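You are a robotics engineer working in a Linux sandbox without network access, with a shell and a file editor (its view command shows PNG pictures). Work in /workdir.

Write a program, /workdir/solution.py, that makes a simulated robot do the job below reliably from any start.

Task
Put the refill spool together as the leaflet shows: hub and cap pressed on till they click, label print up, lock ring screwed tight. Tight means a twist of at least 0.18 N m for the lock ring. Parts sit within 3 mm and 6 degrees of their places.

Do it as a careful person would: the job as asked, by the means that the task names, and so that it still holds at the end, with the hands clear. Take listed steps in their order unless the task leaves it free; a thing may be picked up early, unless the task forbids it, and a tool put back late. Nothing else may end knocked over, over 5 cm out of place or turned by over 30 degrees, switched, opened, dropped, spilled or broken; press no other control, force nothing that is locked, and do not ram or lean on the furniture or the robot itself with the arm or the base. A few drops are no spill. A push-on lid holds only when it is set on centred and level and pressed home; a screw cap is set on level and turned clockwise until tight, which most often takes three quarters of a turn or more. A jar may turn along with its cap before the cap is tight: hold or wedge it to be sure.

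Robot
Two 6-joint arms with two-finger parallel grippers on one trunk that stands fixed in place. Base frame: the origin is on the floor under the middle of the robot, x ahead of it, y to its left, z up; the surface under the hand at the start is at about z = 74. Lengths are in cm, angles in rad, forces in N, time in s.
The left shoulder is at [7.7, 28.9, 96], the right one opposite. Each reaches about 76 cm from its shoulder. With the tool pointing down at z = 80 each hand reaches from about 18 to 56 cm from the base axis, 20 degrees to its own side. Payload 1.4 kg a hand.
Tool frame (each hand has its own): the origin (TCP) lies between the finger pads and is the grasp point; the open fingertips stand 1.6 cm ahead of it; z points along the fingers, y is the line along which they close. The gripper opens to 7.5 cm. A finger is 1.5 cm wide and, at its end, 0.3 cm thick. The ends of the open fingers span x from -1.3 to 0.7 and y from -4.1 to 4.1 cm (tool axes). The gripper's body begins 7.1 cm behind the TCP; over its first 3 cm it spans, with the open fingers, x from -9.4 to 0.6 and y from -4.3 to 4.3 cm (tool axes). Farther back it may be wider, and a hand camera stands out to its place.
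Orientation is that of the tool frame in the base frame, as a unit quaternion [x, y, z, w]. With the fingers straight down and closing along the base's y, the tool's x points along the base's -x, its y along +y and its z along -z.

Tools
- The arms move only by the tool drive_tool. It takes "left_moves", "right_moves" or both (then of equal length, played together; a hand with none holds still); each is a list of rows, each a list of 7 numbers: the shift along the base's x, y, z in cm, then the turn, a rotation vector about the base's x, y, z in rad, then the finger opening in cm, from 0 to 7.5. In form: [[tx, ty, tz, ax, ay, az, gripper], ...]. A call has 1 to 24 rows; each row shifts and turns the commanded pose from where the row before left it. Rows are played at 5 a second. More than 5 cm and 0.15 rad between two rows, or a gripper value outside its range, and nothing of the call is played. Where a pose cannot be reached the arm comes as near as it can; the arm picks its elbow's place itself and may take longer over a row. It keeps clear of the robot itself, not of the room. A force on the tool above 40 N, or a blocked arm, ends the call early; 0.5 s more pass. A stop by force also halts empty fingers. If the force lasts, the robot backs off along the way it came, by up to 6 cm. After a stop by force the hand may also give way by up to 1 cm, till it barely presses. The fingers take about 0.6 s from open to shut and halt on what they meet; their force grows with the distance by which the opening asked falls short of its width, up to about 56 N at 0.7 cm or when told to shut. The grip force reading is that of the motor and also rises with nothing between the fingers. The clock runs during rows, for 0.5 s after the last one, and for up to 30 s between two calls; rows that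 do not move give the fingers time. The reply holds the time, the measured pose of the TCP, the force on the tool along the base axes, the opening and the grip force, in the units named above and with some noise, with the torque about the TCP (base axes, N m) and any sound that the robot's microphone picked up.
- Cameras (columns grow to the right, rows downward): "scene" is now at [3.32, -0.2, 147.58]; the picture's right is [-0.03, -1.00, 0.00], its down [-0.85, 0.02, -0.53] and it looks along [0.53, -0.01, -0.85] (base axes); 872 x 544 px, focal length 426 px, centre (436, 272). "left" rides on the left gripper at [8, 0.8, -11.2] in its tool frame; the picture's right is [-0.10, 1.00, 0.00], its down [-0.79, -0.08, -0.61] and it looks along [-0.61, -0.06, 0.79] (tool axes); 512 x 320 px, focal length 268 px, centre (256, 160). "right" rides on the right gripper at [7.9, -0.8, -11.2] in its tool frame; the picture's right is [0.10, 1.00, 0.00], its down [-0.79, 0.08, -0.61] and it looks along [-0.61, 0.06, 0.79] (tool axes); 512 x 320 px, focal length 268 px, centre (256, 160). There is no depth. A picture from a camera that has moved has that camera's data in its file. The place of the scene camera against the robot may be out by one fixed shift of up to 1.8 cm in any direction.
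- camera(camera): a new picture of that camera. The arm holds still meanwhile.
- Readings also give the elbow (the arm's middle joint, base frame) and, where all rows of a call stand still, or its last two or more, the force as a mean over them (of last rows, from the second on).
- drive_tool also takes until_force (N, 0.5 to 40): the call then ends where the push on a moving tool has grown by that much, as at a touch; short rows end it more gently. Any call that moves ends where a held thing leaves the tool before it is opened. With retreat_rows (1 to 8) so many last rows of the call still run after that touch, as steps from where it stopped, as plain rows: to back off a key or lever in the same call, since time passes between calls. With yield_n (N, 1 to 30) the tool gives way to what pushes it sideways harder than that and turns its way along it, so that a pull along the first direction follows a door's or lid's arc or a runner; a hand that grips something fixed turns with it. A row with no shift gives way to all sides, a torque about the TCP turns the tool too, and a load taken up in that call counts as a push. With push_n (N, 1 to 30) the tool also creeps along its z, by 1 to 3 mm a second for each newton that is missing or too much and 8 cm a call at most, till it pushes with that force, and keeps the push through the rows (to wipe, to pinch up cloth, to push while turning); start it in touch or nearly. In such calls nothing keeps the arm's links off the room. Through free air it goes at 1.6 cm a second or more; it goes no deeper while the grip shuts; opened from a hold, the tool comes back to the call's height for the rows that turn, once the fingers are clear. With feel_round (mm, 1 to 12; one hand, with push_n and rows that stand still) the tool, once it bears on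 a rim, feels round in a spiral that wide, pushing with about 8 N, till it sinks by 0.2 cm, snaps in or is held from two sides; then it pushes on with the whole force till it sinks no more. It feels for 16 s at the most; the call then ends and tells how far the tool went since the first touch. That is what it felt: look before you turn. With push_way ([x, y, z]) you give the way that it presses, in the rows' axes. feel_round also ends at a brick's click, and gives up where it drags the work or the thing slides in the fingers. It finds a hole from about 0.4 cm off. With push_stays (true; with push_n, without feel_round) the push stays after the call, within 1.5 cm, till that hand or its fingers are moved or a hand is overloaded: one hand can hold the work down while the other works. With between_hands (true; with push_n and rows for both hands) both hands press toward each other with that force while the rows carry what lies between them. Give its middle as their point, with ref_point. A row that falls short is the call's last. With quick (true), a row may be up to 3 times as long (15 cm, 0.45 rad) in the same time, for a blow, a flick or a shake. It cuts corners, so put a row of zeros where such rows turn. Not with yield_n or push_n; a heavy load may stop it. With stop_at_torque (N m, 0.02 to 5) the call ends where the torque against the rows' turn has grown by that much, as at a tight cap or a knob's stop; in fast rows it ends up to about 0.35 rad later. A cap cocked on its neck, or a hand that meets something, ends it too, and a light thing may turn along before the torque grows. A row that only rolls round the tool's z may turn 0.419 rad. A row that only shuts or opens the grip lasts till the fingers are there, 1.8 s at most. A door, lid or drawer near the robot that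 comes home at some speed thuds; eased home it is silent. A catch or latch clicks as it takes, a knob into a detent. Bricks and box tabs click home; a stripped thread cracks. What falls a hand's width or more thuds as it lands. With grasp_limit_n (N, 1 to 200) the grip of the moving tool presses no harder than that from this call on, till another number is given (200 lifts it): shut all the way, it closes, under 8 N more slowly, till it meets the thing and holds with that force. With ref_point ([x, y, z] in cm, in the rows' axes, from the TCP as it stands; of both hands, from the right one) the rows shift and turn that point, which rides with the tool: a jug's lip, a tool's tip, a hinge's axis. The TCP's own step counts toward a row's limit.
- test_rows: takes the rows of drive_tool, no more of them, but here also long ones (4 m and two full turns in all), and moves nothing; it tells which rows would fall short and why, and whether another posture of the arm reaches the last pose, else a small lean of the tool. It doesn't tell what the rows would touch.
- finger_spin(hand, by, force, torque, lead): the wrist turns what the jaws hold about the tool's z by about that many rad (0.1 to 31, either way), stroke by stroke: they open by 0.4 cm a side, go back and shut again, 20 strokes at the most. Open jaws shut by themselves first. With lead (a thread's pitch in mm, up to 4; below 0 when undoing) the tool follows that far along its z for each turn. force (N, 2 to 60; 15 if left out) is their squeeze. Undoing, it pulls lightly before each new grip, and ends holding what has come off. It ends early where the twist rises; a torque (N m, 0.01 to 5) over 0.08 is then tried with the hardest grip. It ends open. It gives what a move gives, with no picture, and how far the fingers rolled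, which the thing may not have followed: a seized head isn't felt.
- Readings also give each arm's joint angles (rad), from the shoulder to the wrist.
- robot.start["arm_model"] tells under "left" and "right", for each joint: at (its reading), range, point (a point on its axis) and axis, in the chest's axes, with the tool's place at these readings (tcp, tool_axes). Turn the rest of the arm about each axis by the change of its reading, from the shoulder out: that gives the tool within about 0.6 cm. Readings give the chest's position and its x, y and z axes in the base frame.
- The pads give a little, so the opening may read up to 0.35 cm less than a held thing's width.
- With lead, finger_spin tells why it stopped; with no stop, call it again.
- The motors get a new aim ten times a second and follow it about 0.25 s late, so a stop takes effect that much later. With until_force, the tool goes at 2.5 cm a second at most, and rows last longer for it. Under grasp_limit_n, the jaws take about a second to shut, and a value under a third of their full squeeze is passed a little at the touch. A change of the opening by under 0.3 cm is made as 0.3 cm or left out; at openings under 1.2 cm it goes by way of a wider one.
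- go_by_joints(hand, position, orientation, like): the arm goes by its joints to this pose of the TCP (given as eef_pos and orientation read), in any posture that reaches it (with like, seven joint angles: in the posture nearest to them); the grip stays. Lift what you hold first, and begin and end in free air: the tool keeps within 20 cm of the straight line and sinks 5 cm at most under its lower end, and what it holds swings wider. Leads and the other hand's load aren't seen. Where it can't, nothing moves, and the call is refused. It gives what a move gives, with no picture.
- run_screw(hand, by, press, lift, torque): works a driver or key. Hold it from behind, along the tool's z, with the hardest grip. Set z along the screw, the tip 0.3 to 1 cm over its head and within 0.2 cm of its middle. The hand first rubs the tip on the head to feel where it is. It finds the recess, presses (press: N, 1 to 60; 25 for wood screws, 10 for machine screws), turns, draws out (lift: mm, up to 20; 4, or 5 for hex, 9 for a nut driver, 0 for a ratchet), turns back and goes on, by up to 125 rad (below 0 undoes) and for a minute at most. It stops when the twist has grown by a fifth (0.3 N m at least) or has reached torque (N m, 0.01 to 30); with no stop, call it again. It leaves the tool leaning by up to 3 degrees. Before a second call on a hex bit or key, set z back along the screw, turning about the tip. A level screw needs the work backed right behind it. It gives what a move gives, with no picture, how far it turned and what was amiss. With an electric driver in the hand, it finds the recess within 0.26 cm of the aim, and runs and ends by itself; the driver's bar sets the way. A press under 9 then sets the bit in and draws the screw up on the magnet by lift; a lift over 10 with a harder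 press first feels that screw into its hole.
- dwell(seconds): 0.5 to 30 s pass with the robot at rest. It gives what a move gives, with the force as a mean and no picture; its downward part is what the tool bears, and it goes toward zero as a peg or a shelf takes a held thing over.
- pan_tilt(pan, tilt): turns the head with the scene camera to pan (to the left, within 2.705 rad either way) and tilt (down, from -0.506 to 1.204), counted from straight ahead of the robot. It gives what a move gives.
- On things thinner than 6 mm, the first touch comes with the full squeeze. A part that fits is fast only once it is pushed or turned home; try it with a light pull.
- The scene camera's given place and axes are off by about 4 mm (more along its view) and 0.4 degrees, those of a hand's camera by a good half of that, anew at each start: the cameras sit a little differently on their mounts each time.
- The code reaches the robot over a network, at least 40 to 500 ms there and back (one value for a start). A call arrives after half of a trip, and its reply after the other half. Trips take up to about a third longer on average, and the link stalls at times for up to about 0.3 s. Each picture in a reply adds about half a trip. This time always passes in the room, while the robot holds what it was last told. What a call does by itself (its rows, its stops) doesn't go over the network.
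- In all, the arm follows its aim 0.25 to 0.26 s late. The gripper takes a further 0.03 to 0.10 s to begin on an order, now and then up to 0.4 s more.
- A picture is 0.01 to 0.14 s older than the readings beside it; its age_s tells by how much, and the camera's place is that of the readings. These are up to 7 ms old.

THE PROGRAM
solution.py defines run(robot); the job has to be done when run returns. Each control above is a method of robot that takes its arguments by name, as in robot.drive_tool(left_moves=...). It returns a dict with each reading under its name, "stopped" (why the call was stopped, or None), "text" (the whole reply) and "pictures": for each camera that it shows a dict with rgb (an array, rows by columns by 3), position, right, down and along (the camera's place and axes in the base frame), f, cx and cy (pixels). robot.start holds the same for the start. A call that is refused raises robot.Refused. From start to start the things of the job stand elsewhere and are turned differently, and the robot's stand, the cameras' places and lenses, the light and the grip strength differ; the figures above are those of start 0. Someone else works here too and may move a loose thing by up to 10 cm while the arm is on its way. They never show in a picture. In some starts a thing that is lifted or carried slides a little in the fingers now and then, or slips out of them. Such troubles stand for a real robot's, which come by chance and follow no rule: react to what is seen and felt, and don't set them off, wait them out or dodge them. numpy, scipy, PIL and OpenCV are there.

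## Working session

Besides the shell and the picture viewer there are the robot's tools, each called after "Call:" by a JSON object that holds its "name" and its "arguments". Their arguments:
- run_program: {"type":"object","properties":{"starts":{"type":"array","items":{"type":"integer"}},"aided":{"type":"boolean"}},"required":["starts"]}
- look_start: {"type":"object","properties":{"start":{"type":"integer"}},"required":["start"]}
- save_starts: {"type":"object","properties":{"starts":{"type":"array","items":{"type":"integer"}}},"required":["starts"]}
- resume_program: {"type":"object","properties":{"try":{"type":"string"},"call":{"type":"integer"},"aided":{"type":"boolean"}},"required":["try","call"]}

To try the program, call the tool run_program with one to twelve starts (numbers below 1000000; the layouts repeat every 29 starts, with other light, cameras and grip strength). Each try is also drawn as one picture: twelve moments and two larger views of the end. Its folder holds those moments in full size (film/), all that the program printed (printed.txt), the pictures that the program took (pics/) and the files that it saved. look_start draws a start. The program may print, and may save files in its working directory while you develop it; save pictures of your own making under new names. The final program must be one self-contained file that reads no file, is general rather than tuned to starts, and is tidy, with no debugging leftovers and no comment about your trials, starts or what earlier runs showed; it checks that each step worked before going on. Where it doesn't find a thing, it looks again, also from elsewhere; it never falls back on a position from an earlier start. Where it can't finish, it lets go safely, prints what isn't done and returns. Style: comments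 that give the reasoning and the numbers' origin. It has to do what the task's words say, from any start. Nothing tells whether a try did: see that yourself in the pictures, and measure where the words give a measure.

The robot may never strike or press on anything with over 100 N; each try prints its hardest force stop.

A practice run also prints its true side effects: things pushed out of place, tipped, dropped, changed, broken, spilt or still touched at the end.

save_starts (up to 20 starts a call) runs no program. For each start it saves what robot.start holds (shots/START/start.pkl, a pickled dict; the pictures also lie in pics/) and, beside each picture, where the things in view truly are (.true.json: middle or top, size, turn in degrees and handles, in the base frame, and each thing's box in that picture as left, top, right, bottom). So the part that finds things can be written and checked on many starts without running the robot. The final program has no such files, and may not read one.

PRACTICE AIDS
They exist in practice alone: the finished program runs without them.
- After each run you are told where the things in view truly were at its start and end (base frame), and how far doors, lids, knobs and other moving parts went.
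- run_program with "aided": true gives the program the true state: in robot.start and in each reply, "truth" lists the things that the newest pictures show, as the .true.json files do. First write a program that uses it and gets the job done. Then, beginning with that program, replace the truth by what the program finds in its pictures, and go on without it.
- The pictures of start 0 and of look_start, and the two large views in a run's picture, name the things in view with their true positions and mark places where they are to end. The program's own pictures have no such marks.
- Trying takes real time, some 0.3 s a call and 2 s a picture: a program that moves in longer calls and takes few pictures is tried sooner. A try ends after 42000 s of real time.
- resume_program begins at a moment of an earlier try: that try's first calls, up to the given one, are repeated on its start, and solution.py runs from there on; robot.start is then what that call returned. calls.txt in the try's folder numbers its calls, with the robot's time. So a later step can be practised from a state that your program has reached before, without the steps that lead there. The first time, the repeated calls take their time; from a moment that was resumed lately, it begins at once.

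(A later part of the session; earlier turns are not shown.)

```bash
cd /workdir && sed -n 321,620p src/50_job.py
```

```text
        shifts = np.array([(x, y, 0) for x, y in product(np.arange(-.6, .61, .1), repeat=2)])
        seen = better(view.refine(HUB, self.where[HUB], spread),
                      view.refine(HUB, view.likeliest(HUB, [self.where[HUB]], shifts), spread))
        log('through', HUB, seen, seen.pose.p - self.where[HUB].p)
        if seen.score > SEEN:
            self.shift_spool(seen.pose.p - self.where[HUB].p)

    def seat(self, part):
        """The middle of the part's underside once it is fitted."""
        guide = HUB if HUB in self.fitted else LOWER
        return self.where[guide].p + UP * (SEATS[part] - SEATS[guide])

    @property
    def slipped(self):
        return self.arm.opening < self.width - .6

    def check_load(self, view):
        """See that the part is still in the hand, and how it sits there."""
        part, tool = self.held, self.arm.tool
        if self.slipped:
            raise Setback(f"the {part.name} has slipped out of the fingers")

        def end_on(pose):       # seen so, the cartridge does not show how it leans
            return part is CARTRIDGE and view.faces(pose, .33)
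        if end_on(tool @ self.in_hand):
            return
        spread = [.3, .3, .3, .04, .04, .04]
        seen = view.refine(part, tool @ self.in_hand, spread)
        if seen.score < .8:
            # It can only have slid along the pads, or turned between them.
            turned = [tool @ Pose(NIB, turn([0, a, 0])) @ self.in_hand.moved(-NIB)
                      for a in np.arange(-.5, .51, .1)]
            slides = np.array(list(product(np.arange(-1.2, 1.21, .2), repeat=2))) @ tool.R.T[::2]
            other = view.refine(part, view.likeliest(part, turned, slides), spread)
            seen = seen if end_on(other.pose) else better(seen, other, .05)
        log('load', part, seen, (tool.inv @ seen.pose).p - self.in_hand.p)
        if seen.score > SEEN:
            # Sightings are averaged, unless the part has slid.
            now = tool.inv @ seen.pose
            slid = (np.linalg.norm(now.p - self.in_hand.p) > .4
                    or angle(now.axis, self.in_hand.axis) > .05)
            self.in_hand = now if slid else between(self.in_hand, now, .6)

    # -- Planning ------------------------------------------------------------

    def headroom(self, points, skip=(), margin=.8):
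        """How far the points clear the tops of the parts under them."""
        room = 9.
        for part, pose in self.where.items():
            over = np.linalg.norm((points - pose.p)[:, :2], axis=1) < part.radius + margin
            if part not in skip and over.any():
                room = min(room, points[over, 2].min() - part.extent(pose)[1])
        return room

    def falls_short(self, arm):
        """An arm this far from the spool can only hand a part on."""
        return bool(self.fitted) and arm.span(self.where[LOWER]) > 50

    def nearer_arm(self, pose):
        return min(self.arms, key=lambda arm: arm.span(pose))

    def choose_grasp(self, part):
        """The arm, yaw, tilt and side that take the part most nearly upright, or None."""
        pose, hold, options = self.where[part], HOLDS[part], []
        # The last 5 cm of the reach take a lean that brings the camera near the table.
        tilts = [*np.linspace(*TILTS, 20), *(() if tumbled(pose) else (.77, .84, .91))]
        for arm in self.arms:
            bearing = arm.bearing(pose.p)
            yaws = bearing + np.arange(-1.75, 1.8, .25)
            for yaw, side in product(yaws, (-1, 1)[:1 + (hold.offset > 0)]):
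                askew = abs(heading(yaw + np.pi / 2) @ pose.axis)
                if tumbled(pose) and askew > .2:
                    continue
                upright = grasp(part, pose, yaw, 0, side)
                cost = (.04 * abs(yaw - bearing) + .002 * arm.span(pose)
                        + .015 * angle(upright.R[:, 1], arm.tool.R[:, 1])
                        + self.falls_short(arm) + askew
                        + sum(.15 for p, y in self.tried if p is part and abs(wrap(yaw - y)) < .6))
                # Fingers that reach low keep away from the trays' rims.
                tips = upright(NIB + np.outer([-.5, -.35, .35, .5], [0, hold.opening, 0]))
                if tips[0, 2] < TABLE + 1.6 and len(self.rims):
                    gap = np.linalg.norm(tips[:, None, :2] - self.rims, axis=-1).min()
                    cost += .3 * max(2.5 - gap, 0)
                square = np.arctan2(-pose.axis @ heading(yaw), pose.axis[2])
                options += [(cost + abs(wrap(tilt - square)), arm, yaw, tilt, side)
                            for tilt in tilts]
        # What the part itself rests on, or sits in, is no obstacle.
        skip = [part] + [other for other in self.fitted if apart(pose, self.where[other]) < 1.5
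                         or other.extent(self.where[other])[1] < part.extent(pose)[0] + .5]
        # A touch would lever the spool's loose parts up, so it is given a wide berth if it can be.
        loose = [other for other in self.where if other not in self.fitted]
        options.sort(key=lambda option: option[0])
        for berth, (_, arm, *way) in product((2.5, .8), options):
            tool = grasp(part, pose, *way)
            points = tool(hand_points(hold.opening))
            if (min(self.headroom(points, skip), self.headroom(points, skip + loose, berth)) > .3
                    and arm.joints_for(tool.moved(UP * 3)) is not None
                    and arm.joints_for(tool) is not None):
                return arm, *way
        return None

    def safe_height(self, goal):
        """The lowest height of the TCP at which hand and load pass to the goal."""
        start, part = self.arm.tool, self.held
        points = hand_points(self.arm.opening)
        if part:
            rim = polar(np.array([[.5], [1]]) * part.radius, np.arange(24) * np.pi / 12, 0)
            points = np.r_[points, self.in_hand(rim.reshape(-1, 3))]
        room = 9.
        for share in np.linspace(0, 1, 15):
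            tool = between(start, goal, share)
            placed = Pose(np.r_[tool.p[:2], TABLE], tool.R)(points)
            room = min(room, self.headroom(placed, [part], 2.), placed[:, 2].min() - TABLE - STAND)
        return TABLE - room + 2

    @property
    def slant(self):
        """How far the hand has to lean for its load to be upright."""
        return np.arctan2(-self.in_hand.axis[0], -self.in_hand.axis[2])

    def righted(self):
        """The load turned upright. Where the hand cannot lean so far, it is turned
        to within 0.35 rad of that, from where it settles, or else on its side."""
        slant = self.slant
        if abs(slant) < TILTS[1] + .05:
            return level(self.arm.tool @ self.in_hand)
        while abs(slant) > 1:
            slant -= np.copysign(np.pi / 2, slant)
        return Pose(R=tool_axes(0, np.clip(slant, *TILTS))) @ self.in_hand

    def choose_set_down(self, place, rise, skip=(), spin=None):
        """A pose of the load at the place to which the arm can lower it, or None."""
        arm, now, options = self.arm, self.righted(), []
        points = hand_points(arm.opening + 1)
        turns = (np.arange(-np.pi, np.pi, .15) if spin is None
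                 else spin - now.spin + np.arange(6) * SECTOR)
        for a in turns:
            pose = resting(self.held, place, turn(UP * a) @ now.R)
            tool = pose @ self.in_hand.inv
            q = arm.joints_for(tool, 1.5)
            if (q is not None and arm.joints_for(tool.moved(UP * rise)) is not None
                    and self.headroom(tool(points), [self.held, *skip]) > 1):
                strain = abs(q[5]) + .5 * abs(q[5] - arm.q[5]) + abs(q[4] - np.pi / 2)
                if tumbled(pose):       # with its top toward the arm it is easiest to stand up
                    strain += 3 * pose.axis @ heading(arm.bearing(place))
                options.append((strain + 20 * self.awkward(pose), pose))
        return min(options, key=lambda option: option[0], default=(0, None))[1]

    def awkward(self, pose):
        """Whether the load, laid down so, leaves no room for the hand to lean toward
        its top and stand it up, should it roll 1.5 cm toward the trunk."""
        if not tumbled(pose):
            return False
        yaw = np.arctan2(-pose.axis[1], -pose.axis[0])
        tool = grasp(self.held, pose.moved([-1.5, 0, 0]), yaw, TILTS[1], 0)
        return (abs(wrap(yaw - self.arm.bearing(pose.p))) > 1.5 or self.arm.joints_for(tool) is None
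                or self.headroom(tool(OPEN_HAND), [self.held], 3.) < .5)

    def free_sites(self, part):
        """Places of bare table, the best first: within the upright reach (43 cm) of
        the arms that need it, and so far from the trunk that a hand can turn and lean."""
        def distance(point):
            return np.linalg.norm((MAP - point)[..., :2], axis=-1)
        free = table_map(self.table, "wood")
        for other in sorted(self.where, key=lambda other: other is not part):
            free[distance(self.where[other].p) < other.radius + 1] = other is part
        room = cv2.distanceTransform(np.pad(free, 1), cv2.DIST_L2, 5)[1:-1, 1:-1] * CELL - part.radius
        both = part is LOWER or self.falls_short(self.arm)
        far = np.max([distance(arm.base) for arm in self.arms if both or arm is self.arm], 0)
        merit = (np.minimum(room, 3) + .3 * np.minimum(room, 13 - part.radius)
                 - .5 * np.maximum(far - 43, 0) - np.maximum(33 - MAP[..., 0], 0)
                 - .1 * np.maximum(abs(MAP[..., 1]) - 25, 0))
        merit[room < .5] = -99
        while merit.max() > -20:
            site = np.r_[MAP.reshape(-1, 3)[merit.argmax(), :2], TABLE]
            yield site
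            merit[distance(site) < 4] = -99

    # -- Taking and leaving --------------------------------------------------

    def approach(self, part):
        """Bring the open hand just over the part; tells the pose that takes it."""
        hold = HOLDS[part]
        for aside in (0, .5, -.5, 1, -1):
            before, way = self.where[part], self.choose_grasp(part)
            # Where there seems to be no way, a nearer look may show one.
            arm = self.nearer_arm(before)
            arm, yaw, tilt, side = way or (arm, arm.bearing(before.p) + aside, .35, 1)
            self.use(arm)
            sight = grasp(part, before if way else Pose(before.p), yaw, np.clip(tilt, 0, .35), side)
            arm.travel(arm.in_reach(sight.moved(UP * 8 - 2.5 * heading(yaw))), HIGH)
            moved = self.spot(self.view(part), part)
            if not way or moved > 3 or angle(self.where[part].axis, before.axis) > .25:
                continue
            tool = grasp(part, self.where[part], yaw, tilt, side)
            if arm.joints_for(tool, 0) is None:
                continue
            # A last look from just over it, as it may have been moved meanwhile.
            over = part.extent(self.where[part])[1] - tool(NIB)[2] + .55 * abs(tool.R[2, 0]) + 1.3
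            before, arm.grip = self.where[part], hold.opening
            arm.move(arm.in_reach(tool.moved(UP * (over + .7))), step=2)
            arm.settle(arm.in_reach(tool.moved(UP * over)))
            if (self.spot(self.view(part), part, close=True) < .8
                    and angle(self.where[part].axis, before.axis) < .25):
                tool = grasp(part, self.where[part], yaw, tilt, side)
                arm.line_up(tool.moved(UP * (over - .8)), .15)
                self.tried.append((part, yaw))
                log('grasp', [yaw, tilt, side])
                return tool
        raise Setback(f"the {part.name} cannot be taken where it lies")

    def pick(self, part):
        if part not in self.where:
            self.hunt(part)
        self.take(part, self.approach(part))

    def take(self, part, goal, anyhow=False):
        """Come down to the goal, shut on the part and lift it."""
        arm, hold = self.arm, HOLDS[part]
        if arm.descend(goal, .7) > (.7 if tumbled(self.where[part]) else .35):
            raise Setback(f"the fingers were stopped above the {part.name}")
        if hold.feel:
            arm.descend(goal.moved(-UP * 1.2), .3, 3.5)
        log('state', arm.tool.p - goal.p)
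        # Shut gently first, so that the part slides to the middle unjammed.
        arm.set_grip(0, grasp_limit_n=7)
        arm.set_grip(0, grasp_limit_n=hold.squeeze)
        log('shut')
        if arm.opening < 1 or abs(arm.opening - hold.width + .1) > .4 and not anyhow:
            raise Setback(f"the fingers missed the {part.name}")
        self.held, self.width, self.in_hand = part, arm.opening, arm.tool.inv @ self.where[part]
        self.in_hand.p[1] = np.sign(self.in_hand.p[1]) * hold.offset
        clear = arm.tool.p[2] + 2.5
        # What has slid in under the upper flange would lever that up.
        if UPPER in self.fitted:
            off = self.where[part].p - self.where[UPPER].p
            under = UPPER.radius + part.radius + .8 - np.hypot(*off[:2])
            if under > 0 and off[2] < -1:
                arm.rise(clear - 1, .7)
                arm.move(arm.tool.moved(unit(off * [1, 1, 0]) * (under + .5)), step=.7)
        arm.rise(clear, 1.)
        self.view()

    def fetch(self, part):
        """Take a part so that it can be fitted. If it has fallen over, if only the
        far arm reaches it, if a finger would meet the neck before a flat part is over
        it, or if the camera sees the cartridge end on, it is first set down better."""
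        least = -.1 if part is CARTRIDGE else -TILTS[1] - .05
        for _ in range(4):
            self.pick(part)
            deep = part in (UPPER, LABEL) and self.in_hand.inv(NIB)[2] < -.6
            if least < self.slant < TILTS[1] + .05 and not self.falls_short(self.arm) and not deep:
                return
            log('aside', self.slant, deep)
            self.put_aside()
        raise Setback(f"there is no good hold on the {part.name}")

    def release(self, wider):
        """Open the fingers by so much and lift them clear."""
        arm, part = self.arm, self.held
        arm.ease()
        pose = arm.tool @ self.in_hand
        self.where[part] = pose if tumbled(pose) else level(pose)
        arm.set_grip(max(self.width, HOLDS[part].width) + wider)
        self.held = None
        arm.rise(arm.tool.p[2] + 3.5, 1.)
        arm.grip = 7.5

    def put_aside(self):
        """Set the load down on a free place of the table."""
        arm, part = self.arm, self.held
        poses = filter(None, (self.choose_set_down(site, 4) for site in self.free_sites(part)))
        pose = next(poses, None)
        if not pose:
            raise Setback(f"there is no free place for the {part.name}")
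        if self.awkward(pose):
            pose = next((other for other in poses if not self.awkward(other)), pose)
        goal = pose @ self.in_hand.inv
        arm.travel(goal.moved(UP * 2.5), self.safe_height(goal), 2.5)
        self.view()
        arm.descend(goal.moved(-UP * 1.5))
        self.release(1.)
        self.spot(self.view(part), part, close=True)
```

```bash
cd /workdir && cat src/60_steps.py
```

```text
    # -- Putting parts on the spool ------------------------------------------

    def over_spool(self, R, height, aside=0.):
        """The tool's pose that holds the load, turned as R, over the spool's
        axis; height is its underside's over its seat."""
        tool = Pose(self.seat(self.held) + UP * height, R) @ self.in_hand.inv
        return tool.moved(aside * np.sign(self.in_hand.p[1]) * unit(tool.R[:, 1] * [1, 1, 0]))

    def top(self):
        return max(self.where[part].p[2] + part.height for part in self.fitted)

    def take_aim(self):
        """See load and spool in one picture, so that the camera's errors cancel.
        Tells whether the spool is about where it was."""
        view = self.view()
        if self.held.radius > 4:
            self.spot_through(view)
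            return True
        return self.spot_spool(view, close=True) < .5

    def bring_over(self, part, spin=None):
        """Carry the load over the spool; tells how it is turned, and the height
        over its seat at which it meets the spool's top."""
        arm = self.arm
        top = max(SEATS[p] + p.height for p in self.fitted) - SEATS[part]
        for _ in range(4):
            pose = self.choose_set_down(self.seat(part), top + 3, self.fitted, spin)
            if not pose:
                raise Setback(f"this hold on the {part.name} does not reach the spool")
            # A wide load hides the spool, so that is seen from beside it first.
            sight = self.over_spool(pose.R, top + 3, (part.radius + 3) * (part.radius > 4))
            sight = arm.in_reach(sight)
            arm.travel(sight, self.safe_height(sight), 2.5)
            view = self.view()
            if self.spot_spool(view) > 3:
                continue
            # The label lies loose till the ring is on, so a mishap may have unseated it.
            if part is RING and view.score(LABEL, self.where[LABEL]) < SEEN:
                self.fitted.remove(LABEL)
                raise Setback("the label ring is no longer on its place")
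            arm.settle(self.over_spool(pose.R, top + 1.5))
            if self.take_aim():
                return pose.R, top
        raise Setback("the spool does not stay in its place")

    def slide_on(self, part):
        """Lower the load on to the spool as far as the fingers go with it."""
        arm, (stop, slack) = self.arm, STOPS[part]
        R, top = self.bring_over(part)
        if part is RING:
            # The thread draws the ring straight as it takes; against a hard
            # grip that jerk would pop the hub off.
            arm.set_grip(0, grasp_limit_n=8)
        # The refill passes the neck freely and is aimed over the hub's shoulder.
        hover = top + (-1.2 if part is REFILL else .5)
        # The chamfers catch about 2.5 mm. After a miss it looks again, and
        # then tries round about, in case the camera errs.
        for aside in np.array([(0, 0, 0), (0, 0, 0), (.2, 0, 0), (-.1, .17, 0), (-.1, -.17, 0)]):
            arm.line_up(self.over_spool(R, top + .7), .15, self.in_hand.p)
            arm.descend(self.over_spool(R, hover + .2), point=self.in_hand.p)
            self.take_aim()
            arm.line_up(self.over_spool(R, hover).moved(aside), .08, self.in_hand.p)
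            log('aim', part)
            left = arm.descend(self.over_spool(R, stop).moved(aside), point=self.in_hand.p)
            log('state', left)
            if left < slack:
                return
            arm.ease()
            arm.rise(self.over_spool(R, hover + 1).p[2], 1.)
        raise Setback(f"the {part.name} does not slide on")

    def hook(self, part):
        """A finger is in the hole of a flat part, so it cannot be threaded on
        level: its far side is dipped over the hub's neck, then it is let go."""
        arm = self.arm
        R, top = self.bring_over(part, self.where[LOWER].spin if part is UPPER else None)
        away = np.sign(self.in_hand.p[1]) * unit(self.over_spool(R, 0).R[:, 1] * [1, 1, 0])
        lean = .16
        R = turn(np.cross(UP, away) * lean) @ R
        low = top + .15 - 2.1 * lean        # the hole's near edge stays over the neck
        arm.settle(self.over_spool(R, low + 1.4, .2))
        self.take_aim()
        point = self.in_hand.p
        arm.line_up(self.over_spool(R, low + .6, .2), point=point)
        log('aim', part)
        left = arm.descend(self.over_spool(R, low, .2), .4, 3, point)
        log('state', left)
        # Drawn back till the hole's far edge lies against the neck.
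        for _ in range(3):
            if (self.over_spool(R, low, -.2)(point) - arm.tool(point)) @ away < -.1:
                arm.nudge(self.over_spool(R, low, -.2), 0, point)
        self.release(.6)

    def press(self):
        """Push harder and harder till the snap fit is heard to take."""
        arm = self.arm
        for force in (10, 20, 30):
            if self.ear.owed:
                arm.push(force)
                log('press')
        # The last newtons under the arm's own stop at 40 N.
        for _ in range(4):
            if self.ear.owed and arm.force[2] < 35 and not arm.reply["stopped"]:
                arm.drive([np.r_[-UP * .2, 0, 0, 0]] * 3 + [np.zeros(6)] * 3)
                log('press')
        arm.ease()

    def put_on(self, part):
        if part in (UPPER, LABEL):
            return self.hook(part)
        self.slide_on(part)
        if part is HUB:
            self.press()
        elif part is RING:
            self.arm.push(6)
            log('state')
        self.release(.4 if part is REFILL else 1.5)

    def sits(self, view, part, place):
        """Whether the picture shows the part at that place on the spool."""
        if part in (CARTRIDGE, CAP):
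            # Their edges are not told from those around them. They only have to
            # fill the hub's mouth, as the fingertips have the last word.
            top = place(polar(.8, np.arange(12) * np.pi / 6, part.height))
            log('cover', view.share(view.coloured(part.colour), top[None])[0])
            return view.share(view.coloured(part.colour), top[None])[0] > .7
        seen = view.refine(part, place, [.4, .4, .4, .08, .08, .1])
        log('inspect', part, seen, seen.pose.p - place.p)
        # The task's 3 mm and 6 degrees; one camera tells a height less well.
        return (seen.score > .6 and apart(seen.pose, place) < .3
                and abs(seen.pose.p[2] - place.p[2]) < .4 and angle(seen.pose.axis, UP) < .1
                and (part not in (REFILL, UPPER) or view.score(HUB, self.where[HUB]) > SEEN)
                and (part is not LABEL or view.shows_print(seen.pose)))

    def inspect(self, part):
        """Look at the spool from above. If the part sits on it, it counts as fitted."""
        arm, before = self.arm, (list(self.fitted), dict(self.where))
        R = tool_axes(arm.bearing(self.seat(part)))
        over = np.r_[self.seat(part)[:2], self.where[LOWER].p[2] + 13] + 2 * R[:, 0]
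        arm.grip = 7.5
        arm.travel(arm.in_reach(Pose(over, R)), over[2] - 2)
        view = self.view()
        gaps = (.9, 0) if part is RING else (0,)        # it is not screwed down yet
        self.where[part] = Pose(self.seat(part) + UP * gaps[0]).spun(self.where[part].spin)
        self.fitted.append(part)
        try:
            self.spot_spool(view)
            seated = any(self.sits(view, part, Pose(self.seat(part) + UP * gap, self.where[part].R))
                         for gap in gaps)
            seated = seated and (part is not CARTRIDGE or self.tamp())
        except Setback:
            seated = False
        if seated:
            self.unconfirmed.pop(part, None)
        else:
            self.fitted, self.where = before
        return seated

    def tamp(self):
        """The cartridge may hang askew in the bore, so shut fingertips follow it
        down. Tells whether they get as far as its top should be."""
        arm = self.arm
        R = tool_axes(arm.bearing(self.seat(CARTRIDGE)))
        goal = Pose(self.seat(CARTRIDGE) + UP * CARTRIDGE.height - R @ NIB, R)
        arm.set_grip(0, grasp_limit_n=20)
        arm.line_up(goal.moved(UP * 5), .2)
        left = arm.descend(goal, .8)
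        log('state', left)
        # A straight push only wedges it harder; stirring its top rights it.
        stir = np.diff(polar(np.r_[0, [.8] * 11, 0], np.arange(13) * .6, 0), axis=0)
        for force in (12, 20, 28, 28):
            if .4 < left < 3.3:     # higher up it is not in the bore, but lies on the ring
                arm.push(force, np.c_[stir, 0 * stir])
                left = (arm.tool(NIB) - goal(NIB))[2]
                log('state', left)
        arm.ease()
        arm.rise(goal.p[2] + 6, 1.5)
        arm.grip = 7.5
        return left <= .4

    def take_off(self, part):
        """Take a part by its place in the spool and set it down on the table. A hub
        or cap that sat cocked, and would have jammed under a push, rights itself there."""
        arm = self.arm

        def goal(height):
            return grasp(part, Pose(self.seat(part) + UP * height), arm.bearing(self.seat(part)), 0, 0)
        arm.travel(arm.in_reach(goal(part.height + 2)), goal(part.height + 2).p[2])
        self.spot_spool(self.view())
        arm.line_up(goal(part.height), .15)
        self.where[part] = Pose(self.seat(part))
        self.fitted.remove(part)
        self.take(part, goal(0), anyhow=True)
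        self.put_aside()

    def press_home(self, yaw):
        """Press with the fingertips on the top of the hub, ring or cap."""
        arm = self.arm
        part, opening = next((part, opening) for part, opening in ((CAP, 0), (RING, 4.4), (HUB, 3.2))
                             if part in self.fitted)
        R = tool_axes(yaw)

        def goal(height):
            return Pose(self.where[part].raised(part.height + height).p - R @ NIB, R)
        arm.travel(arm.in_reach(goal(4)), goal(4).p[2])
        self.spot_spool(self.view())
        arm.set_grip(opening, grasp_limit_n=200)
        arm.move(goal(1.5), step=2)
        arm.line_up(goal(.6))
        arm.descend(goal(-.7))
        self.press()
        arm.rise(goal(3).p[2], 1.)
        arm.grip = 7.5

    # -- The lock ring -------------------------------------------------------

    def see_ring(self, yaw):
        """Come down over the ring on the hub; tells how far it is over its seat."""
        arm = self.arm
        if self.ear.owed:      # a hub that has popped would turn with the ring
            self.press_home(yaw)
        for _ in range(3):
            goal = grasp(RING, self.where[RING], yaw, 0, 0).moved(UP * 2.5)
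            arm.grip = 7.5
            arm.travel(goal, self.safe_height(goal) if apart(arm.tool, goal) > 3 else goal.p[2])
            arm.settle(goal.moved(-UP * .6))
            view = self.view()
            if self.spot_spool(view, close=True) < 1.5:
                break
        seat = self.seat(RING)
        seen = max((view.refine(RING, Pose(seat + UP * gap), [.15, .15, .3, .02, .02, .1])
                    for gap in (0, .45, .9)), key=lambda seen: seen.score)
        log('ring', RING, seen, seen.pose.p - seat)
        if seen.score < .6:
            raise Setback("the lock ring is not in sight on the hub")
        gap = np.clip(seen.pose.p[2] - seat[2], 0, 1)
        self.where[RING] = Pose(np.r_[seen.pose.p[:2], seat[2] + gap])
        return gap

    def turn_ring(self, yaw, by, firmly=False):
        """One stroke clockwise; tells whether the twist ended it."""
        arm = self.arm
        goal = grasp(RING, self.where[RING], yaw, 0, 0)
        arm.line_up(goal.moved(UP), .15)
        if arm.descend(goal, .6) > .35:
            raise Setback("the fingers were stopped above the lock ring")
        # A light grip cannot pry the hub off.
        arm.set_grip(0, grasp_limit_n=12)
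        if abs(arm.opening - HOLDS[RING].width) > .4:
            raise Setback("the fingers missed the lock ring")
        self.threaded = True
        if firmly:
            arm.set_grip(0, grasp_limit_n=200)
            arm.push(8, np.zeros((4, 6)))
            stopped = arm.push(8, arm.roll(by, .08), stop_at_torque=TWIST)
        else:
            stopped = arm.push(8, arm.roll(by, .13), stop_at_torque=.1)
        log('state', by)
        arm.ease()
        arm.set_grip(7.5)
        arm.rise(arm.tool.p[2] + 2.5, 1.)
        return "torque" in str(stopped)

    def ring_stroke(self):
        """The hand's yaws at the start and at the end of its longest stroke."""
        arm, ring = self.arm, self.where[RING]
        yaws = [yaw for yaw in arm.bearing(ring.p) + np.arange(-2.1, 2.11, .1)
                if arm.joints_for(grasp(RING, ring, yaw, 0, 0).moved(UP * 2.5)) is not None]
        if len(yaws) < 8:
            raise Setback("the spool is too far off to turn its ring")
        return yaws[-2], yaws[1]

    def right_ring(self):
        """Upside down, as it may land after a fall, the ring slips past the thread's
        start. Then it is taken off, turned over and put on again."""
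        for _ in range(3):
            self.take_up_spool()
            if self.threaded or self.see_ring(self.ring_stroke()[0]) > .35:
                return
            self.take_off(RING)
            self.where[RING] = upended(RING, self.where[RING])
            self.mount(RING)
        raise Setback("the lock ring does not take the thread")

    def run_ring_down(self):
        """Long strokes of one hand, for as long as they get the ring down."""
        gaps = [9, 9]
        for _ in range(12):
            start, end = self.ring_stroke()
            gaps.append(self.see_ring(start))
            if gaps[-1] < .06 or gaps[-1] > gaps[-3] - .1:
                break
            # No farther than to its seat, past which the spool would wander.
            by = min(start - end, 2 * np.pi * gaps[-1] / PITCH)
            stopped = self.turn_ring(start, by)
            if gaps[-1] < .3 and (stopped or by < start - end):
                break

    def ledge(self, arm, yaw):
        """The pose in which shut fingers, leaning in from the arm's side, rest
        on the lower flange where it stands out from under the refill."""
        out = heading(yaw + np.copysign(np.pi / 2, arm.base[1]))
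        R = turn(np.cross(UP, out) * .7) @ tool_axes(yaw)
        return Pose(self.where[LOWER].p + out * 6.35 + UP * (PLATE + .12) - R @ NIB, R)

    def hold_down(self, arm):
        """Pin the spool to the table; tells the hand's yaw."""
        for yaw in (0, .3, -.3, .6, -.6):
            pose = self.ledge(arm, yaw)
            if (self.headroom(pose(hand_points(2)), self.fitted, 2.) > 1
                    and arm.joints_for(pose) is not None
                    and arm.joints_for(pose.raised(-8).moved(UP * 2), 0) is not None):
                break
        else:
            raise Setback("there is no room to hold the spool")
        self.use(arm)
        arm.grip = 7.5
        arm.travel(self.ledge(arm, yaw).raised(-8).moved(UP * 2), HIGH)
        self.spot_spool(self.view())
        arm.set_grip(0, grasp_limit_n=20)
        arm.settle(self.ledge(arm, yaw).raised(-3).moved(UP * .7))
        self.spot_spool(self.view(), close=True)
        pose = self.ledge(arm, yaw)
        arm.settle(pose.moved(UP * 1.3))
        arm.line_up(pose.moved(UP * .6))
        arm.descend(pose.moved(-UP * .6), .4, 3)
        log('state', arm.tool.p - pose.p)
        # The soft wrist gives inward under the load, so the push aims outward.
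        arm.push(15, way=-UP - .45 * pose.axis * [1, 1, 0], push_stays=True)
        log('state', arm.tool.p - pose.p)
        return yaw

    def tighten(self):
        """The spool slips on the table at about the twist that is asked for,
        so the other hand holds it for the last part of a turn."""
        arm = self.arm
        other = self.arms[arm is self.arms[0]]
        try:
            yaw = self.hold_down(other) + .3
            self.arm = arm
            for _ in range(12):
                down = self.see_ring(yaw) < .25
                if self.turn_ring(yaw, .64, down) and down and not self.ear.owed:
                    return
            raise Setback("the lock ring does not get tight")
        finally:
            self.arm = arm
            if other.tool.p[2] < HIGH:
                other.drive(np.zeros((1, 6)))
                other.ease()
                other.move(other.tool.raised(-7).moved(UP), step=1.5)
                other.grip = 7.5
            self.park(other)

    # -- The leaflet's steps -------------------------------------------------

    def prepare(self):
        self.survey(PARTS)
        if LOWER not in self.where:
            self.hunt(LOWER)
        for arm in self.arms[::-1]:
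            self.calibrate(arm)

    def mount(self, part):
        self.fetch(part)
        self.put_on(part)
        if not self.inspect(part):
            raise Setback(f"the {part.name} has not come to sit on its place")

    def fit(self, part):
        """One step of the leaflet, taken up at whatever stage it was left."""
        if part is LOWER:
            # The spool is built where both hands reach it upright.
            self.pick(LOWER)
            self.put_aside()
            self.fitted = [LOWER]
            return
        if part is RING and LABEL not in self.fitted:
            self.strayed.add(LABEL)
            self.survey([LABEL])
            self.fit(LABEL)
        # After a mishap the part may have fallen into its place.
        if (part not in self.fitted and part in self.where
                and apart(self.where[part], self.where[LOWER]) < 3):
            self.take_up_spool()
            if self.inspect(part) and part is CAP:
                self.take_off(part)
        if part not in self.fitted:
            self.mount(part)
        if part is RING:
            self.right_ring()
            self.run_ring_down()
            self.tighten()
        if self.ear.owed:
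            self.take_up_spool()
            self.press_home(self.arm.bearing(self.seat(part)))
        if self.ear.owed:
            if part in (HUB, CAP):
                self.take_off(part)
            raise Setback(f"the {'cap' if part is CAP else 'hub'} does not click")

    def take_up_spool(self):
        """Work on the spool needs an upright hand, and room to turn it."""
        if self.arm.span(self.where[LOWER]) > 42:
            self.use(self.nearer_arm(self.where[LOWER]))

    def free_hand(self):
        """Put down what the hand still holds, and lift it clear."""
        arm = self.arm
        arm.drive(np.zeros((3, 6)))
        arm.ease()
        if self.held and not self.slipped:
            arm.rise(self.safe_height(arm.tool), 1.)
            self.put_aside()
        self.held = None
        arm.set_grip(arm.opening + 1)
        arm.rise(HIGH)
        arm.grip = 7.5

    def persist(self, step, *parts):
        """Take a step; after a setback, look the table over and try again."""
        for tries_left in range(TRIES - 1, -1, -1):
            try:
                if tries_left < TRIES - 1:
                    self.free_hand()
                    loose = [part for part in parts if part not in self.fitted]
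                    self.strayed.update(loose)
                    self.survey(loose)
                return step(*parts)
            except (Setback, self.robot.Refused) as setback:
                log('SETBACK', setback)
                if not tries_left:
                    raise Setback(setback) from None
                print(f"Trying again: {setback}.")

    def withdraw(self):
        """End with both hands empty and clear of the work."""
        for move in (self.free_hand, self.let_go, *(partial(self.park, arm) for arm in self.arms)):
            try:
                move()
            except (Setback, self.robot.Refused) as setback:
                print(f"While withdrawing: {setback}.")

    def let_go(self):
        """The last resort for a load with no free place: down where it is."""
        if self.held:
            self.arm.descend(Pose(np.r_[self.arm.tool.p[:2], TABLE], self.arm.tool.R), 1.)
            self.release(1.)


def run(robot):
    job, done = Job(robot), []
    try:
        job.persist(job.prepare)
        for part in PARTS:
            job.ear.owed += part in (HUB, CAP)
            job.persist(job.fit, part)
            done.append(part)
        print("The spool is put together.")
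    except Setback as setback:
        left = ", ".join(part.name for part in PARTS if part not in done)
        print(f"Not done: {left}; {setback}.")
    finally:
        job.withdraw()
```

```bash
cd /workdir && cat dev/sub.py dev/lib.py dev/show.py dev/sum.py dev/e2.py dev/e4.py dev/e6.py; cat dev/dbg.py
```

```text
def sub(f,a,b):
    f='/workdir/src/'+[x for x in __import__('os').listdir('/workdir/src') if x.startswith(str(f))][0]
    t=open(f).read(); assert t.count(a)==1,(f,a,t.count(a)); open(f,'w').write(t.replace(a,b))
import glob,pickle,json,sys,time,os
exec(compile(''.join(open(_f).read() for _f in sorted(glob.glob('/workdir/src/[0-8]*.py'))),'src','exec'))
from PIL import Image
np.set_printoptions(suppress=True,linewidth=160)
TN={'lower flange':LOWER,'refill hub':HUB,'filament refill':REFILL,'upper flange':UPPER,'label ring':LABEL,'lock ring':RING,'desiccant cartridge':CARTRIDGE,'hub cap':CAP}
def tpose(t): return Pose([*t['centre'][:2],t['foot_top_z'][0]],turn(UP*np.radians(t['yaw']+30)))
def hand_view(st,pic,c,mount=None):
    tool=Pose(st[c+'_eef_pos'],Rotation.from_quat(st[c+'_orientation']).as_matrix())
    v=View(pic,camera_pose(pic))
    if mount is None:
        p,_=v.fit(lambda p:finger_outline(v,p,st[c+'_opening']),tool,[.25]*3+[.004]*3,(12,8,5,3,2,2))
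        mount=tool.inv(p.p)
    v.pose=v.pose.moved(-tool.R@mount)
    mask_gripper(v,tool,st[c+'_opening'])
    return v,tool,mount
def draw(view,part,pose,size=320,pad=12,text=''):
    X,_=view.outline(part,pose); uv=view.project(X if len(X) else pose.p[None])
    c=(uv.min(0)+uv.max(0))/2; r=(uv.max(0)-uv.min(0)).max()/2+pad; k=size/(2*r)
    M=np.array([[k,0,size/2-k*c[0]],[0,k,size/2-k*c[1]]])
    im=cv2.warpAffine((255*(view.rgb/255)**.8*(.75+.25*view.free[...,None])).astype(np.uint8),M,(size,size),flags=cv2.INTER_CUBIC)
    for q in uv: cv2.circle(im,tuple(np.round((M@[*q,1])*4).astype(int)),3,(0,255,0),-1,cv2.LINE_AA,2)
    cv2.putText(im,text,(2,12),0,.45,(255,0,255))
    return im
def tile(ims,cols,out='/tmp/z.png'):
    ims=list(ims); ims+=[ims[0]*0]*(-len(ims)%cols)
    Image.fromarray(np.vstack([np.hstack(ims[i:i+cols]) for i in range(0,len(ims),cols)])).save(out)
def load_pic(run,n,cam=None):
    f=glob.glob(f'/workdir/runs/{run}*/pics/{n:03d}_{cam or "*"}.png')[0]; j=json.load(open(f[:-4]+'.json'))
    return f,j
BYNAME={p.name:p for p in PARTS}
def load_fits(run):
    out=[]
    for d in sorted(glob.glob(f'/workdir/runs/{run}*')):
        if not os.path.exists(d+'/fits.pkl'): continue
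        pics=[f for f in sorted(glob.glob(d+'/pics/*.png'),key=lambda s:int(os.path.basename(s).split('_')[0])) if not os.path.basename(f).startswith('000')]
        for f in pickle.load(open(d+'/fits.pkl','rb')): f['file']=pics[f['pic']-1]; f['run']=os.path.basename(d); out.append(f)
    return out
_G={}
def gains_of(f):
    k=os.path.dirname(f['file'])+'/000_'+f['file'].split('_')[-1]
    if k not in _G: _G[k]=white_balance(dict(rgb=np.array(Image.open(k).convert('RGB')))) if os.path.exists(k) else 1
    return _G[k]
def fit_view(f):
    v=View(dict(rgb=np.array(Image.open(f['file']).convert('RGB')),f=f['f'],cx=256,cy=160),Pose(*f['cam']),gains_of(f))
    mask_gripper(v,Pose(*f['tool']),f['opening']); v.solids=[(BYNAME[n],Pose(p,R)) for n,p,R in f['solids']]
    return v,BYNAME[f['part']],Pose(*f['pose'])
def whole(fs,scale=1):
    v=fit_view(fs[0])[0]; im=cv2.resize((255*(v.rgb/255)**.8).astype(np.uint8),None,fx=scale,fy=scale,interpolation=cv2.INTER_CUBIC); txt=str(fs[0]['n'])
    for f,c in zip(fs,[(0,255,0),(255,0,255),(0,255,255),(255,255,0)]*3):
        v,part,pose=fit_view(f); txt+=f" {f['tag']}:{part.name[:3]} {f['score']:.2f}"
        for q in v.project(v.outline(part,pose)[0]): cv2.circle(im,tuple(np.round(((q+.5)*scale-.5)*4).astype(int)),3,c,-1,cv2.LINE_AA,2)
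    cv2.putText(im,txt,(2,12),0,.45,(255,0,0)); return im
"""python3 dev/show.py RUN cols scale n1 n2 ... : the pictures at these call numbers with their fits -> /tmp/z.png"""
exec(open('/workdir/dev/lib.py').read())
F=load_fits(sys.argv[1]); tile([whole([f for f in F if f['n']==int(n)],float(sys.argv[3])) for n in sys.argv[4:]],int(sys.argv[2]))
import sys,glob,re
for run in sys.argv[1:]:
  for d in sorted(glob.glob(f'/workdir/runs/{run}*'),key=lambda s:int(s.split('start')[1])):
    try: L=open(d+'/debug.txt').read().split('\n')
    except: print(d,'no debug'); continue
    o=[]
    for l in L:
        w=l.split()
        if len(w)<3: continue
        if w[2]=='grasp':
            t=abs(float(l.split('[')[1].split()[1])); o.append(f'g{t:.2f}'.replace('0.','.') if t>.01 else 'g')
        elif w[2]=='STEP' and len(w)>3: o.append('|'+w[3][:3].upper())
        elif w[2]=='aim': o.append('a'+re.search(r'err (\S+)',l).group(1).replace('0.','.'))
        elif w[2]=='SETBACK': o.append(f'<<{w[0]} '+' '.join(w[3:])[:70]+'>>')
        elif w[1]=='HEARD': o.append('*'+' '.join(w[2:])+f'@{w[0]}')
    print(d.split('/')[-1],' '.join(o),'n',[l.split()[0] for l in L if l[:3].strip().isdigit()][-1])
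_run=run; _Job=Job
class Job(_Job):
    def __init__(self,robot):
        super().__init__(robot); G['job']=self
    def persist(self,step,*parts):
        log('STEP',*parts); super().persist(step,*parts); snapshot(self)
def run(robot):
    try: _run(Spy(robot))
    finally: dump()
# drop test: each listed part is let go once, somewhere on its way to the spool
DROP=set(DROP_PARTS)
_bring=Job.bring_over
def bring(self,part,spin=None):
    if part in DROP:
        DROP.discard(part); arm=self.arm
        rng=np.random.default_rng(int(abs(self.robot.start['left_eef_pos'][0]*100))+PARTS.index(part))
        R=self.choose_set_down(self.seat(part),5,self.fitted,spin).R
        top=max(SEATS[p]+p.height for p in self.fitted)-SEATS[part]
        goal=self.over_spool(R,top+3); h=self.safe_height(goal); share=rng.uniform(*SHARE)
        g=between(arm.tool,goal,share); g=Pose(np.r_[g.p[:2],h],g.R)
        if part.radius<3 and part is not RING and TOPPLE:
            g=Pose(g.p+UP*1.5,turn(heading(rng.uniform(0,7))*.75)@g.R)
            for _ in range(20):
                if arm.joints_for(g,0) is not None: break
                g=Pose(g.p,turn(heading(rng.uniform(0,7))*.75)@tool_axes(arm.bearing(g.p)))
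        arm.travel(arm.in_reach(g),h,2.5)
        arm.set_grip(arm.opening+1.5); arm.set_grip(0)
        log('DROP',part,share)
        raise Setback('test drop')
    return _bring(self,part,spin)
Job.bring_over=bring
# resume harness: needs SNAP (path), SIDE (0/1 arm at work), RETRY (begin as after a setback)
def run(robot):
    job=restore(robot,SNAP)
    try:
        for a in job.arms: a.note(robot.start)
        job.arm=job.arms[SIDE]; first=RETRY
        for part in PARTS:
            if part in job.fitted and not (part is RING and globals().get('REDO_RING')): continue
            job.ear.owed+=part in (HUB,CAP)
            if first:
                job.free_hand(); job.strayed.add(part); job.survey([part]); first=False
            job.persist(job.fit,part)
            if part is globals().get('LAST'): break
        print('done')
    except Setback as e: print('GAVE UP',e)
    finally: job.withdraw(); dump()
import pickle
np.set_printoptions(suppress=True,linewidth=200,precision=2)
TN={'lower flange':LOWER,'refill hub':HUB,'filament refill':REFILL,'upper flange':UPPER,'label ring':LABEL,'lock ring':RING,'desiccant cartridge':CARTRIDGE,'hub cap':CAP}
def tpose(t): return Pose([*t['centre'][:2],t['foot_top_z'][0]],turn(UP*np.radians(t['yaw']+30)))
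class Spy:
    def __init__(s,robot):
        s.r=robot; s.start=robot.start; s.Refused=robot.Refused; s.log=[]; s.truth={}; s.see(robot.start); s.n=0; s.npic=0
    def see(s,r):
        for t in r.get('truth') or []:
            if t['name'] in TN: s.truth[TN[t['name']]]=t
    def __getattr__(s,name):
        def f(**k):
            r=getattr(s.r,name)(**k); s.see(r); G['out']+=[f"{s.n+1} HEARD {r['heard']}\n"] if r.get('heard') else []; s.n+=1; s.npic+=name=='camera'; s.log.append((name,k,{a:b for a,b in r.items() if a!='pictures'})); return r
        return f
    def tt(s,*parts):
        return ' | '.join(f"{p.name[:6]} {s.truth[p]['centre']} tilt {s.truth[p]['tilt']} yaw {s.truth[p]['yaw']}" for p in parts)
def extra(r):
    keys=('time_s','left','right','chest','head')
    return ' / '.join(l for l in r['text'].split('\n') if not l.startswith(keys))
def state(a,tag=''):
    print(f"{tag:10s} p{a.tool.p} lean{np.degrees(-a.tool.axis[:2])} F{a.force} T{np.array(a.reply[a.side+'_ft_torque'])} op {a.opening} gf {a.reply[a.side+'_grip_force']} t {a.reply['time_s']} {extra(a.reply)[:300]}")
G={'fits':[],'out':[]}
_view=Arm.view
def _v(self,*a):
    v=G['view']=_view(self,*a); G['tool']=self.tool; G['opening']=self.opening; return v
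Arm.view=_v
def dump():
    open('debug.txt','w').write(''.join(G['out']))
    pickle.dump(G['job'].robot.log,open('log.pkl','wb')); pickle.dump(G['fits'],open('fits.pkl','wb'))
def log(tag,*a):
    job=G['job']; spy=job.robot; out=[]
    for x in a:
        if isinstance(x,Part):
            t=spy.truth.get(x); out.append(x.name[:6]+(f" true {tpose(t).p} t{t['tilt']}" if t else ''))
        elif isinstance(x,Sighting) and x.pose is None: out.append('none')
        elif isinstance(x,Sighting): out.append(f"s{x.score:.2f} {x.pose.p} lean{np.degrees(x.pose.axis[:2])}")
        elif isinstance(x,(float,list,np.ndarray)): out.append(str(np.round(np.array(x,float),2)))
        else: out.append(str(x))
    arm=job.arm; r=arm.reply
    S=[x for x in a if isinstance(x,Sighting)]
    if S and tag!='survey' and S[0].pose is not None and 'view' in G:
        v=G['view']; P=[x for x in a if isinstance(x,Part)][0]
        G['fits'].append(dict(n=spy.n,tag=tag,part=P.name,pose=(S[0].pose.p,S[0].pose.R),score=S[0].score,pic=spy.npic,cam=(v.pose.p,v.pose.R),f=v.f,tool=(G['tool'].p,G['tool'].R),opening=G['opening'],solids=[(q.name,w.p,w.R) for q,w in v.solids]+[(q.name,S[0].pose.raised(h).p,S[0].pose.R) for q,h in v.riders],truth={q.name:t for q,t in spy.truth.items()}))
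    if tag=='aim':
        P=a[0]; g=HUB if HUB in job.fitted else LOWER; b=(arm.tool@job.in_hand).p-job.seat(P); t=tpose(spy.truth[P]).p-tpose(spy.truth[g]).p-UP*(SEATS[P]-SEATS[g]) if P in spy.truth else b*np.nan
        out=[P.name[:6],f'believed {b} true {t} err {np.linalg.norm((b-t)[:2]):.2f} lean {np.degrees((arm.tool@job.in_hand).axis[:2])} t{spy.truth[P]["tilt"] if P in spy.truth else ""}']
    if tag in('shut','press','state'): out.append(f"p{arm.tool.p} F{arm.force} Tz {r[arm.side+'_ft_torque'][2]} op {arm.opening} gf {r[arm.side+'_grip_force']} {extra(r)[:200]}")
    G['out'].append(' '.join([f"{spy.n:3d} {arm.side[0]} {tag}",*out])+'\n')
def begin(robot):
    job=G['job']=Job(Spy(robot)); return job
def snapshot(job):
    P=lambda p:(p.p,p.R)
    arms=[{k:(P(v) if isinstance(v,Pose) else v) for k,v in a.__dict__.items() if k not in('robot','chain','ear')} for a in job.arms]
    s=dict(arms=arms,arm=job.arms.index(job.arm),where={p.name:P(w) for p,w in job.where.items()},fitted=[p.name for p in job.fitted],held=job.held and job.held.name,in_hand=P(job.in_hand),rims=job.rims,unsnapped=job.ear.owed,table=(job.table.rgb.astype(np.uint8),job.table.f,job.table.centre+.5,P(job.table.pose)),start=dict(job.robot.start))
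    pickle.dump(s,open(f'snap{job.robot.n}.pkl','wb')); G['out'].append(f'SNAP {job.robot.n}\n')
def restore(robot,s):
    s=pickle.load(open(s,'rb')); spy=Spy(robot); spy.start=s['start']; job=G['job']=Job(spy); N={p.name:p for p in PARTS}
    for a,d in zip(job.arms,s['arms']):
        a.__dict__.update(d); a.read=Pose(*a.read)
    job.arm=job.arms[s['arm']]; job.where={N[n]:Pose(*w) for n,w in s['where'].items()}; job.fitted=[N[n] for n in s['fitted']]
    job.held=N.get(s['held']); job.in_hand=Pose(*s['in_hand']); job.rims=s['rims']; job.ear.owed=s.get('unsnapped',False)
    if 'table' in s: rgb,f,c,p=s['table']; job.table=View(dict(rgb=rgb,f=f,cx=c[0],cy=c[1]),Pose(*p),white_balance(dict(rgb=rgb)))
    return job
```

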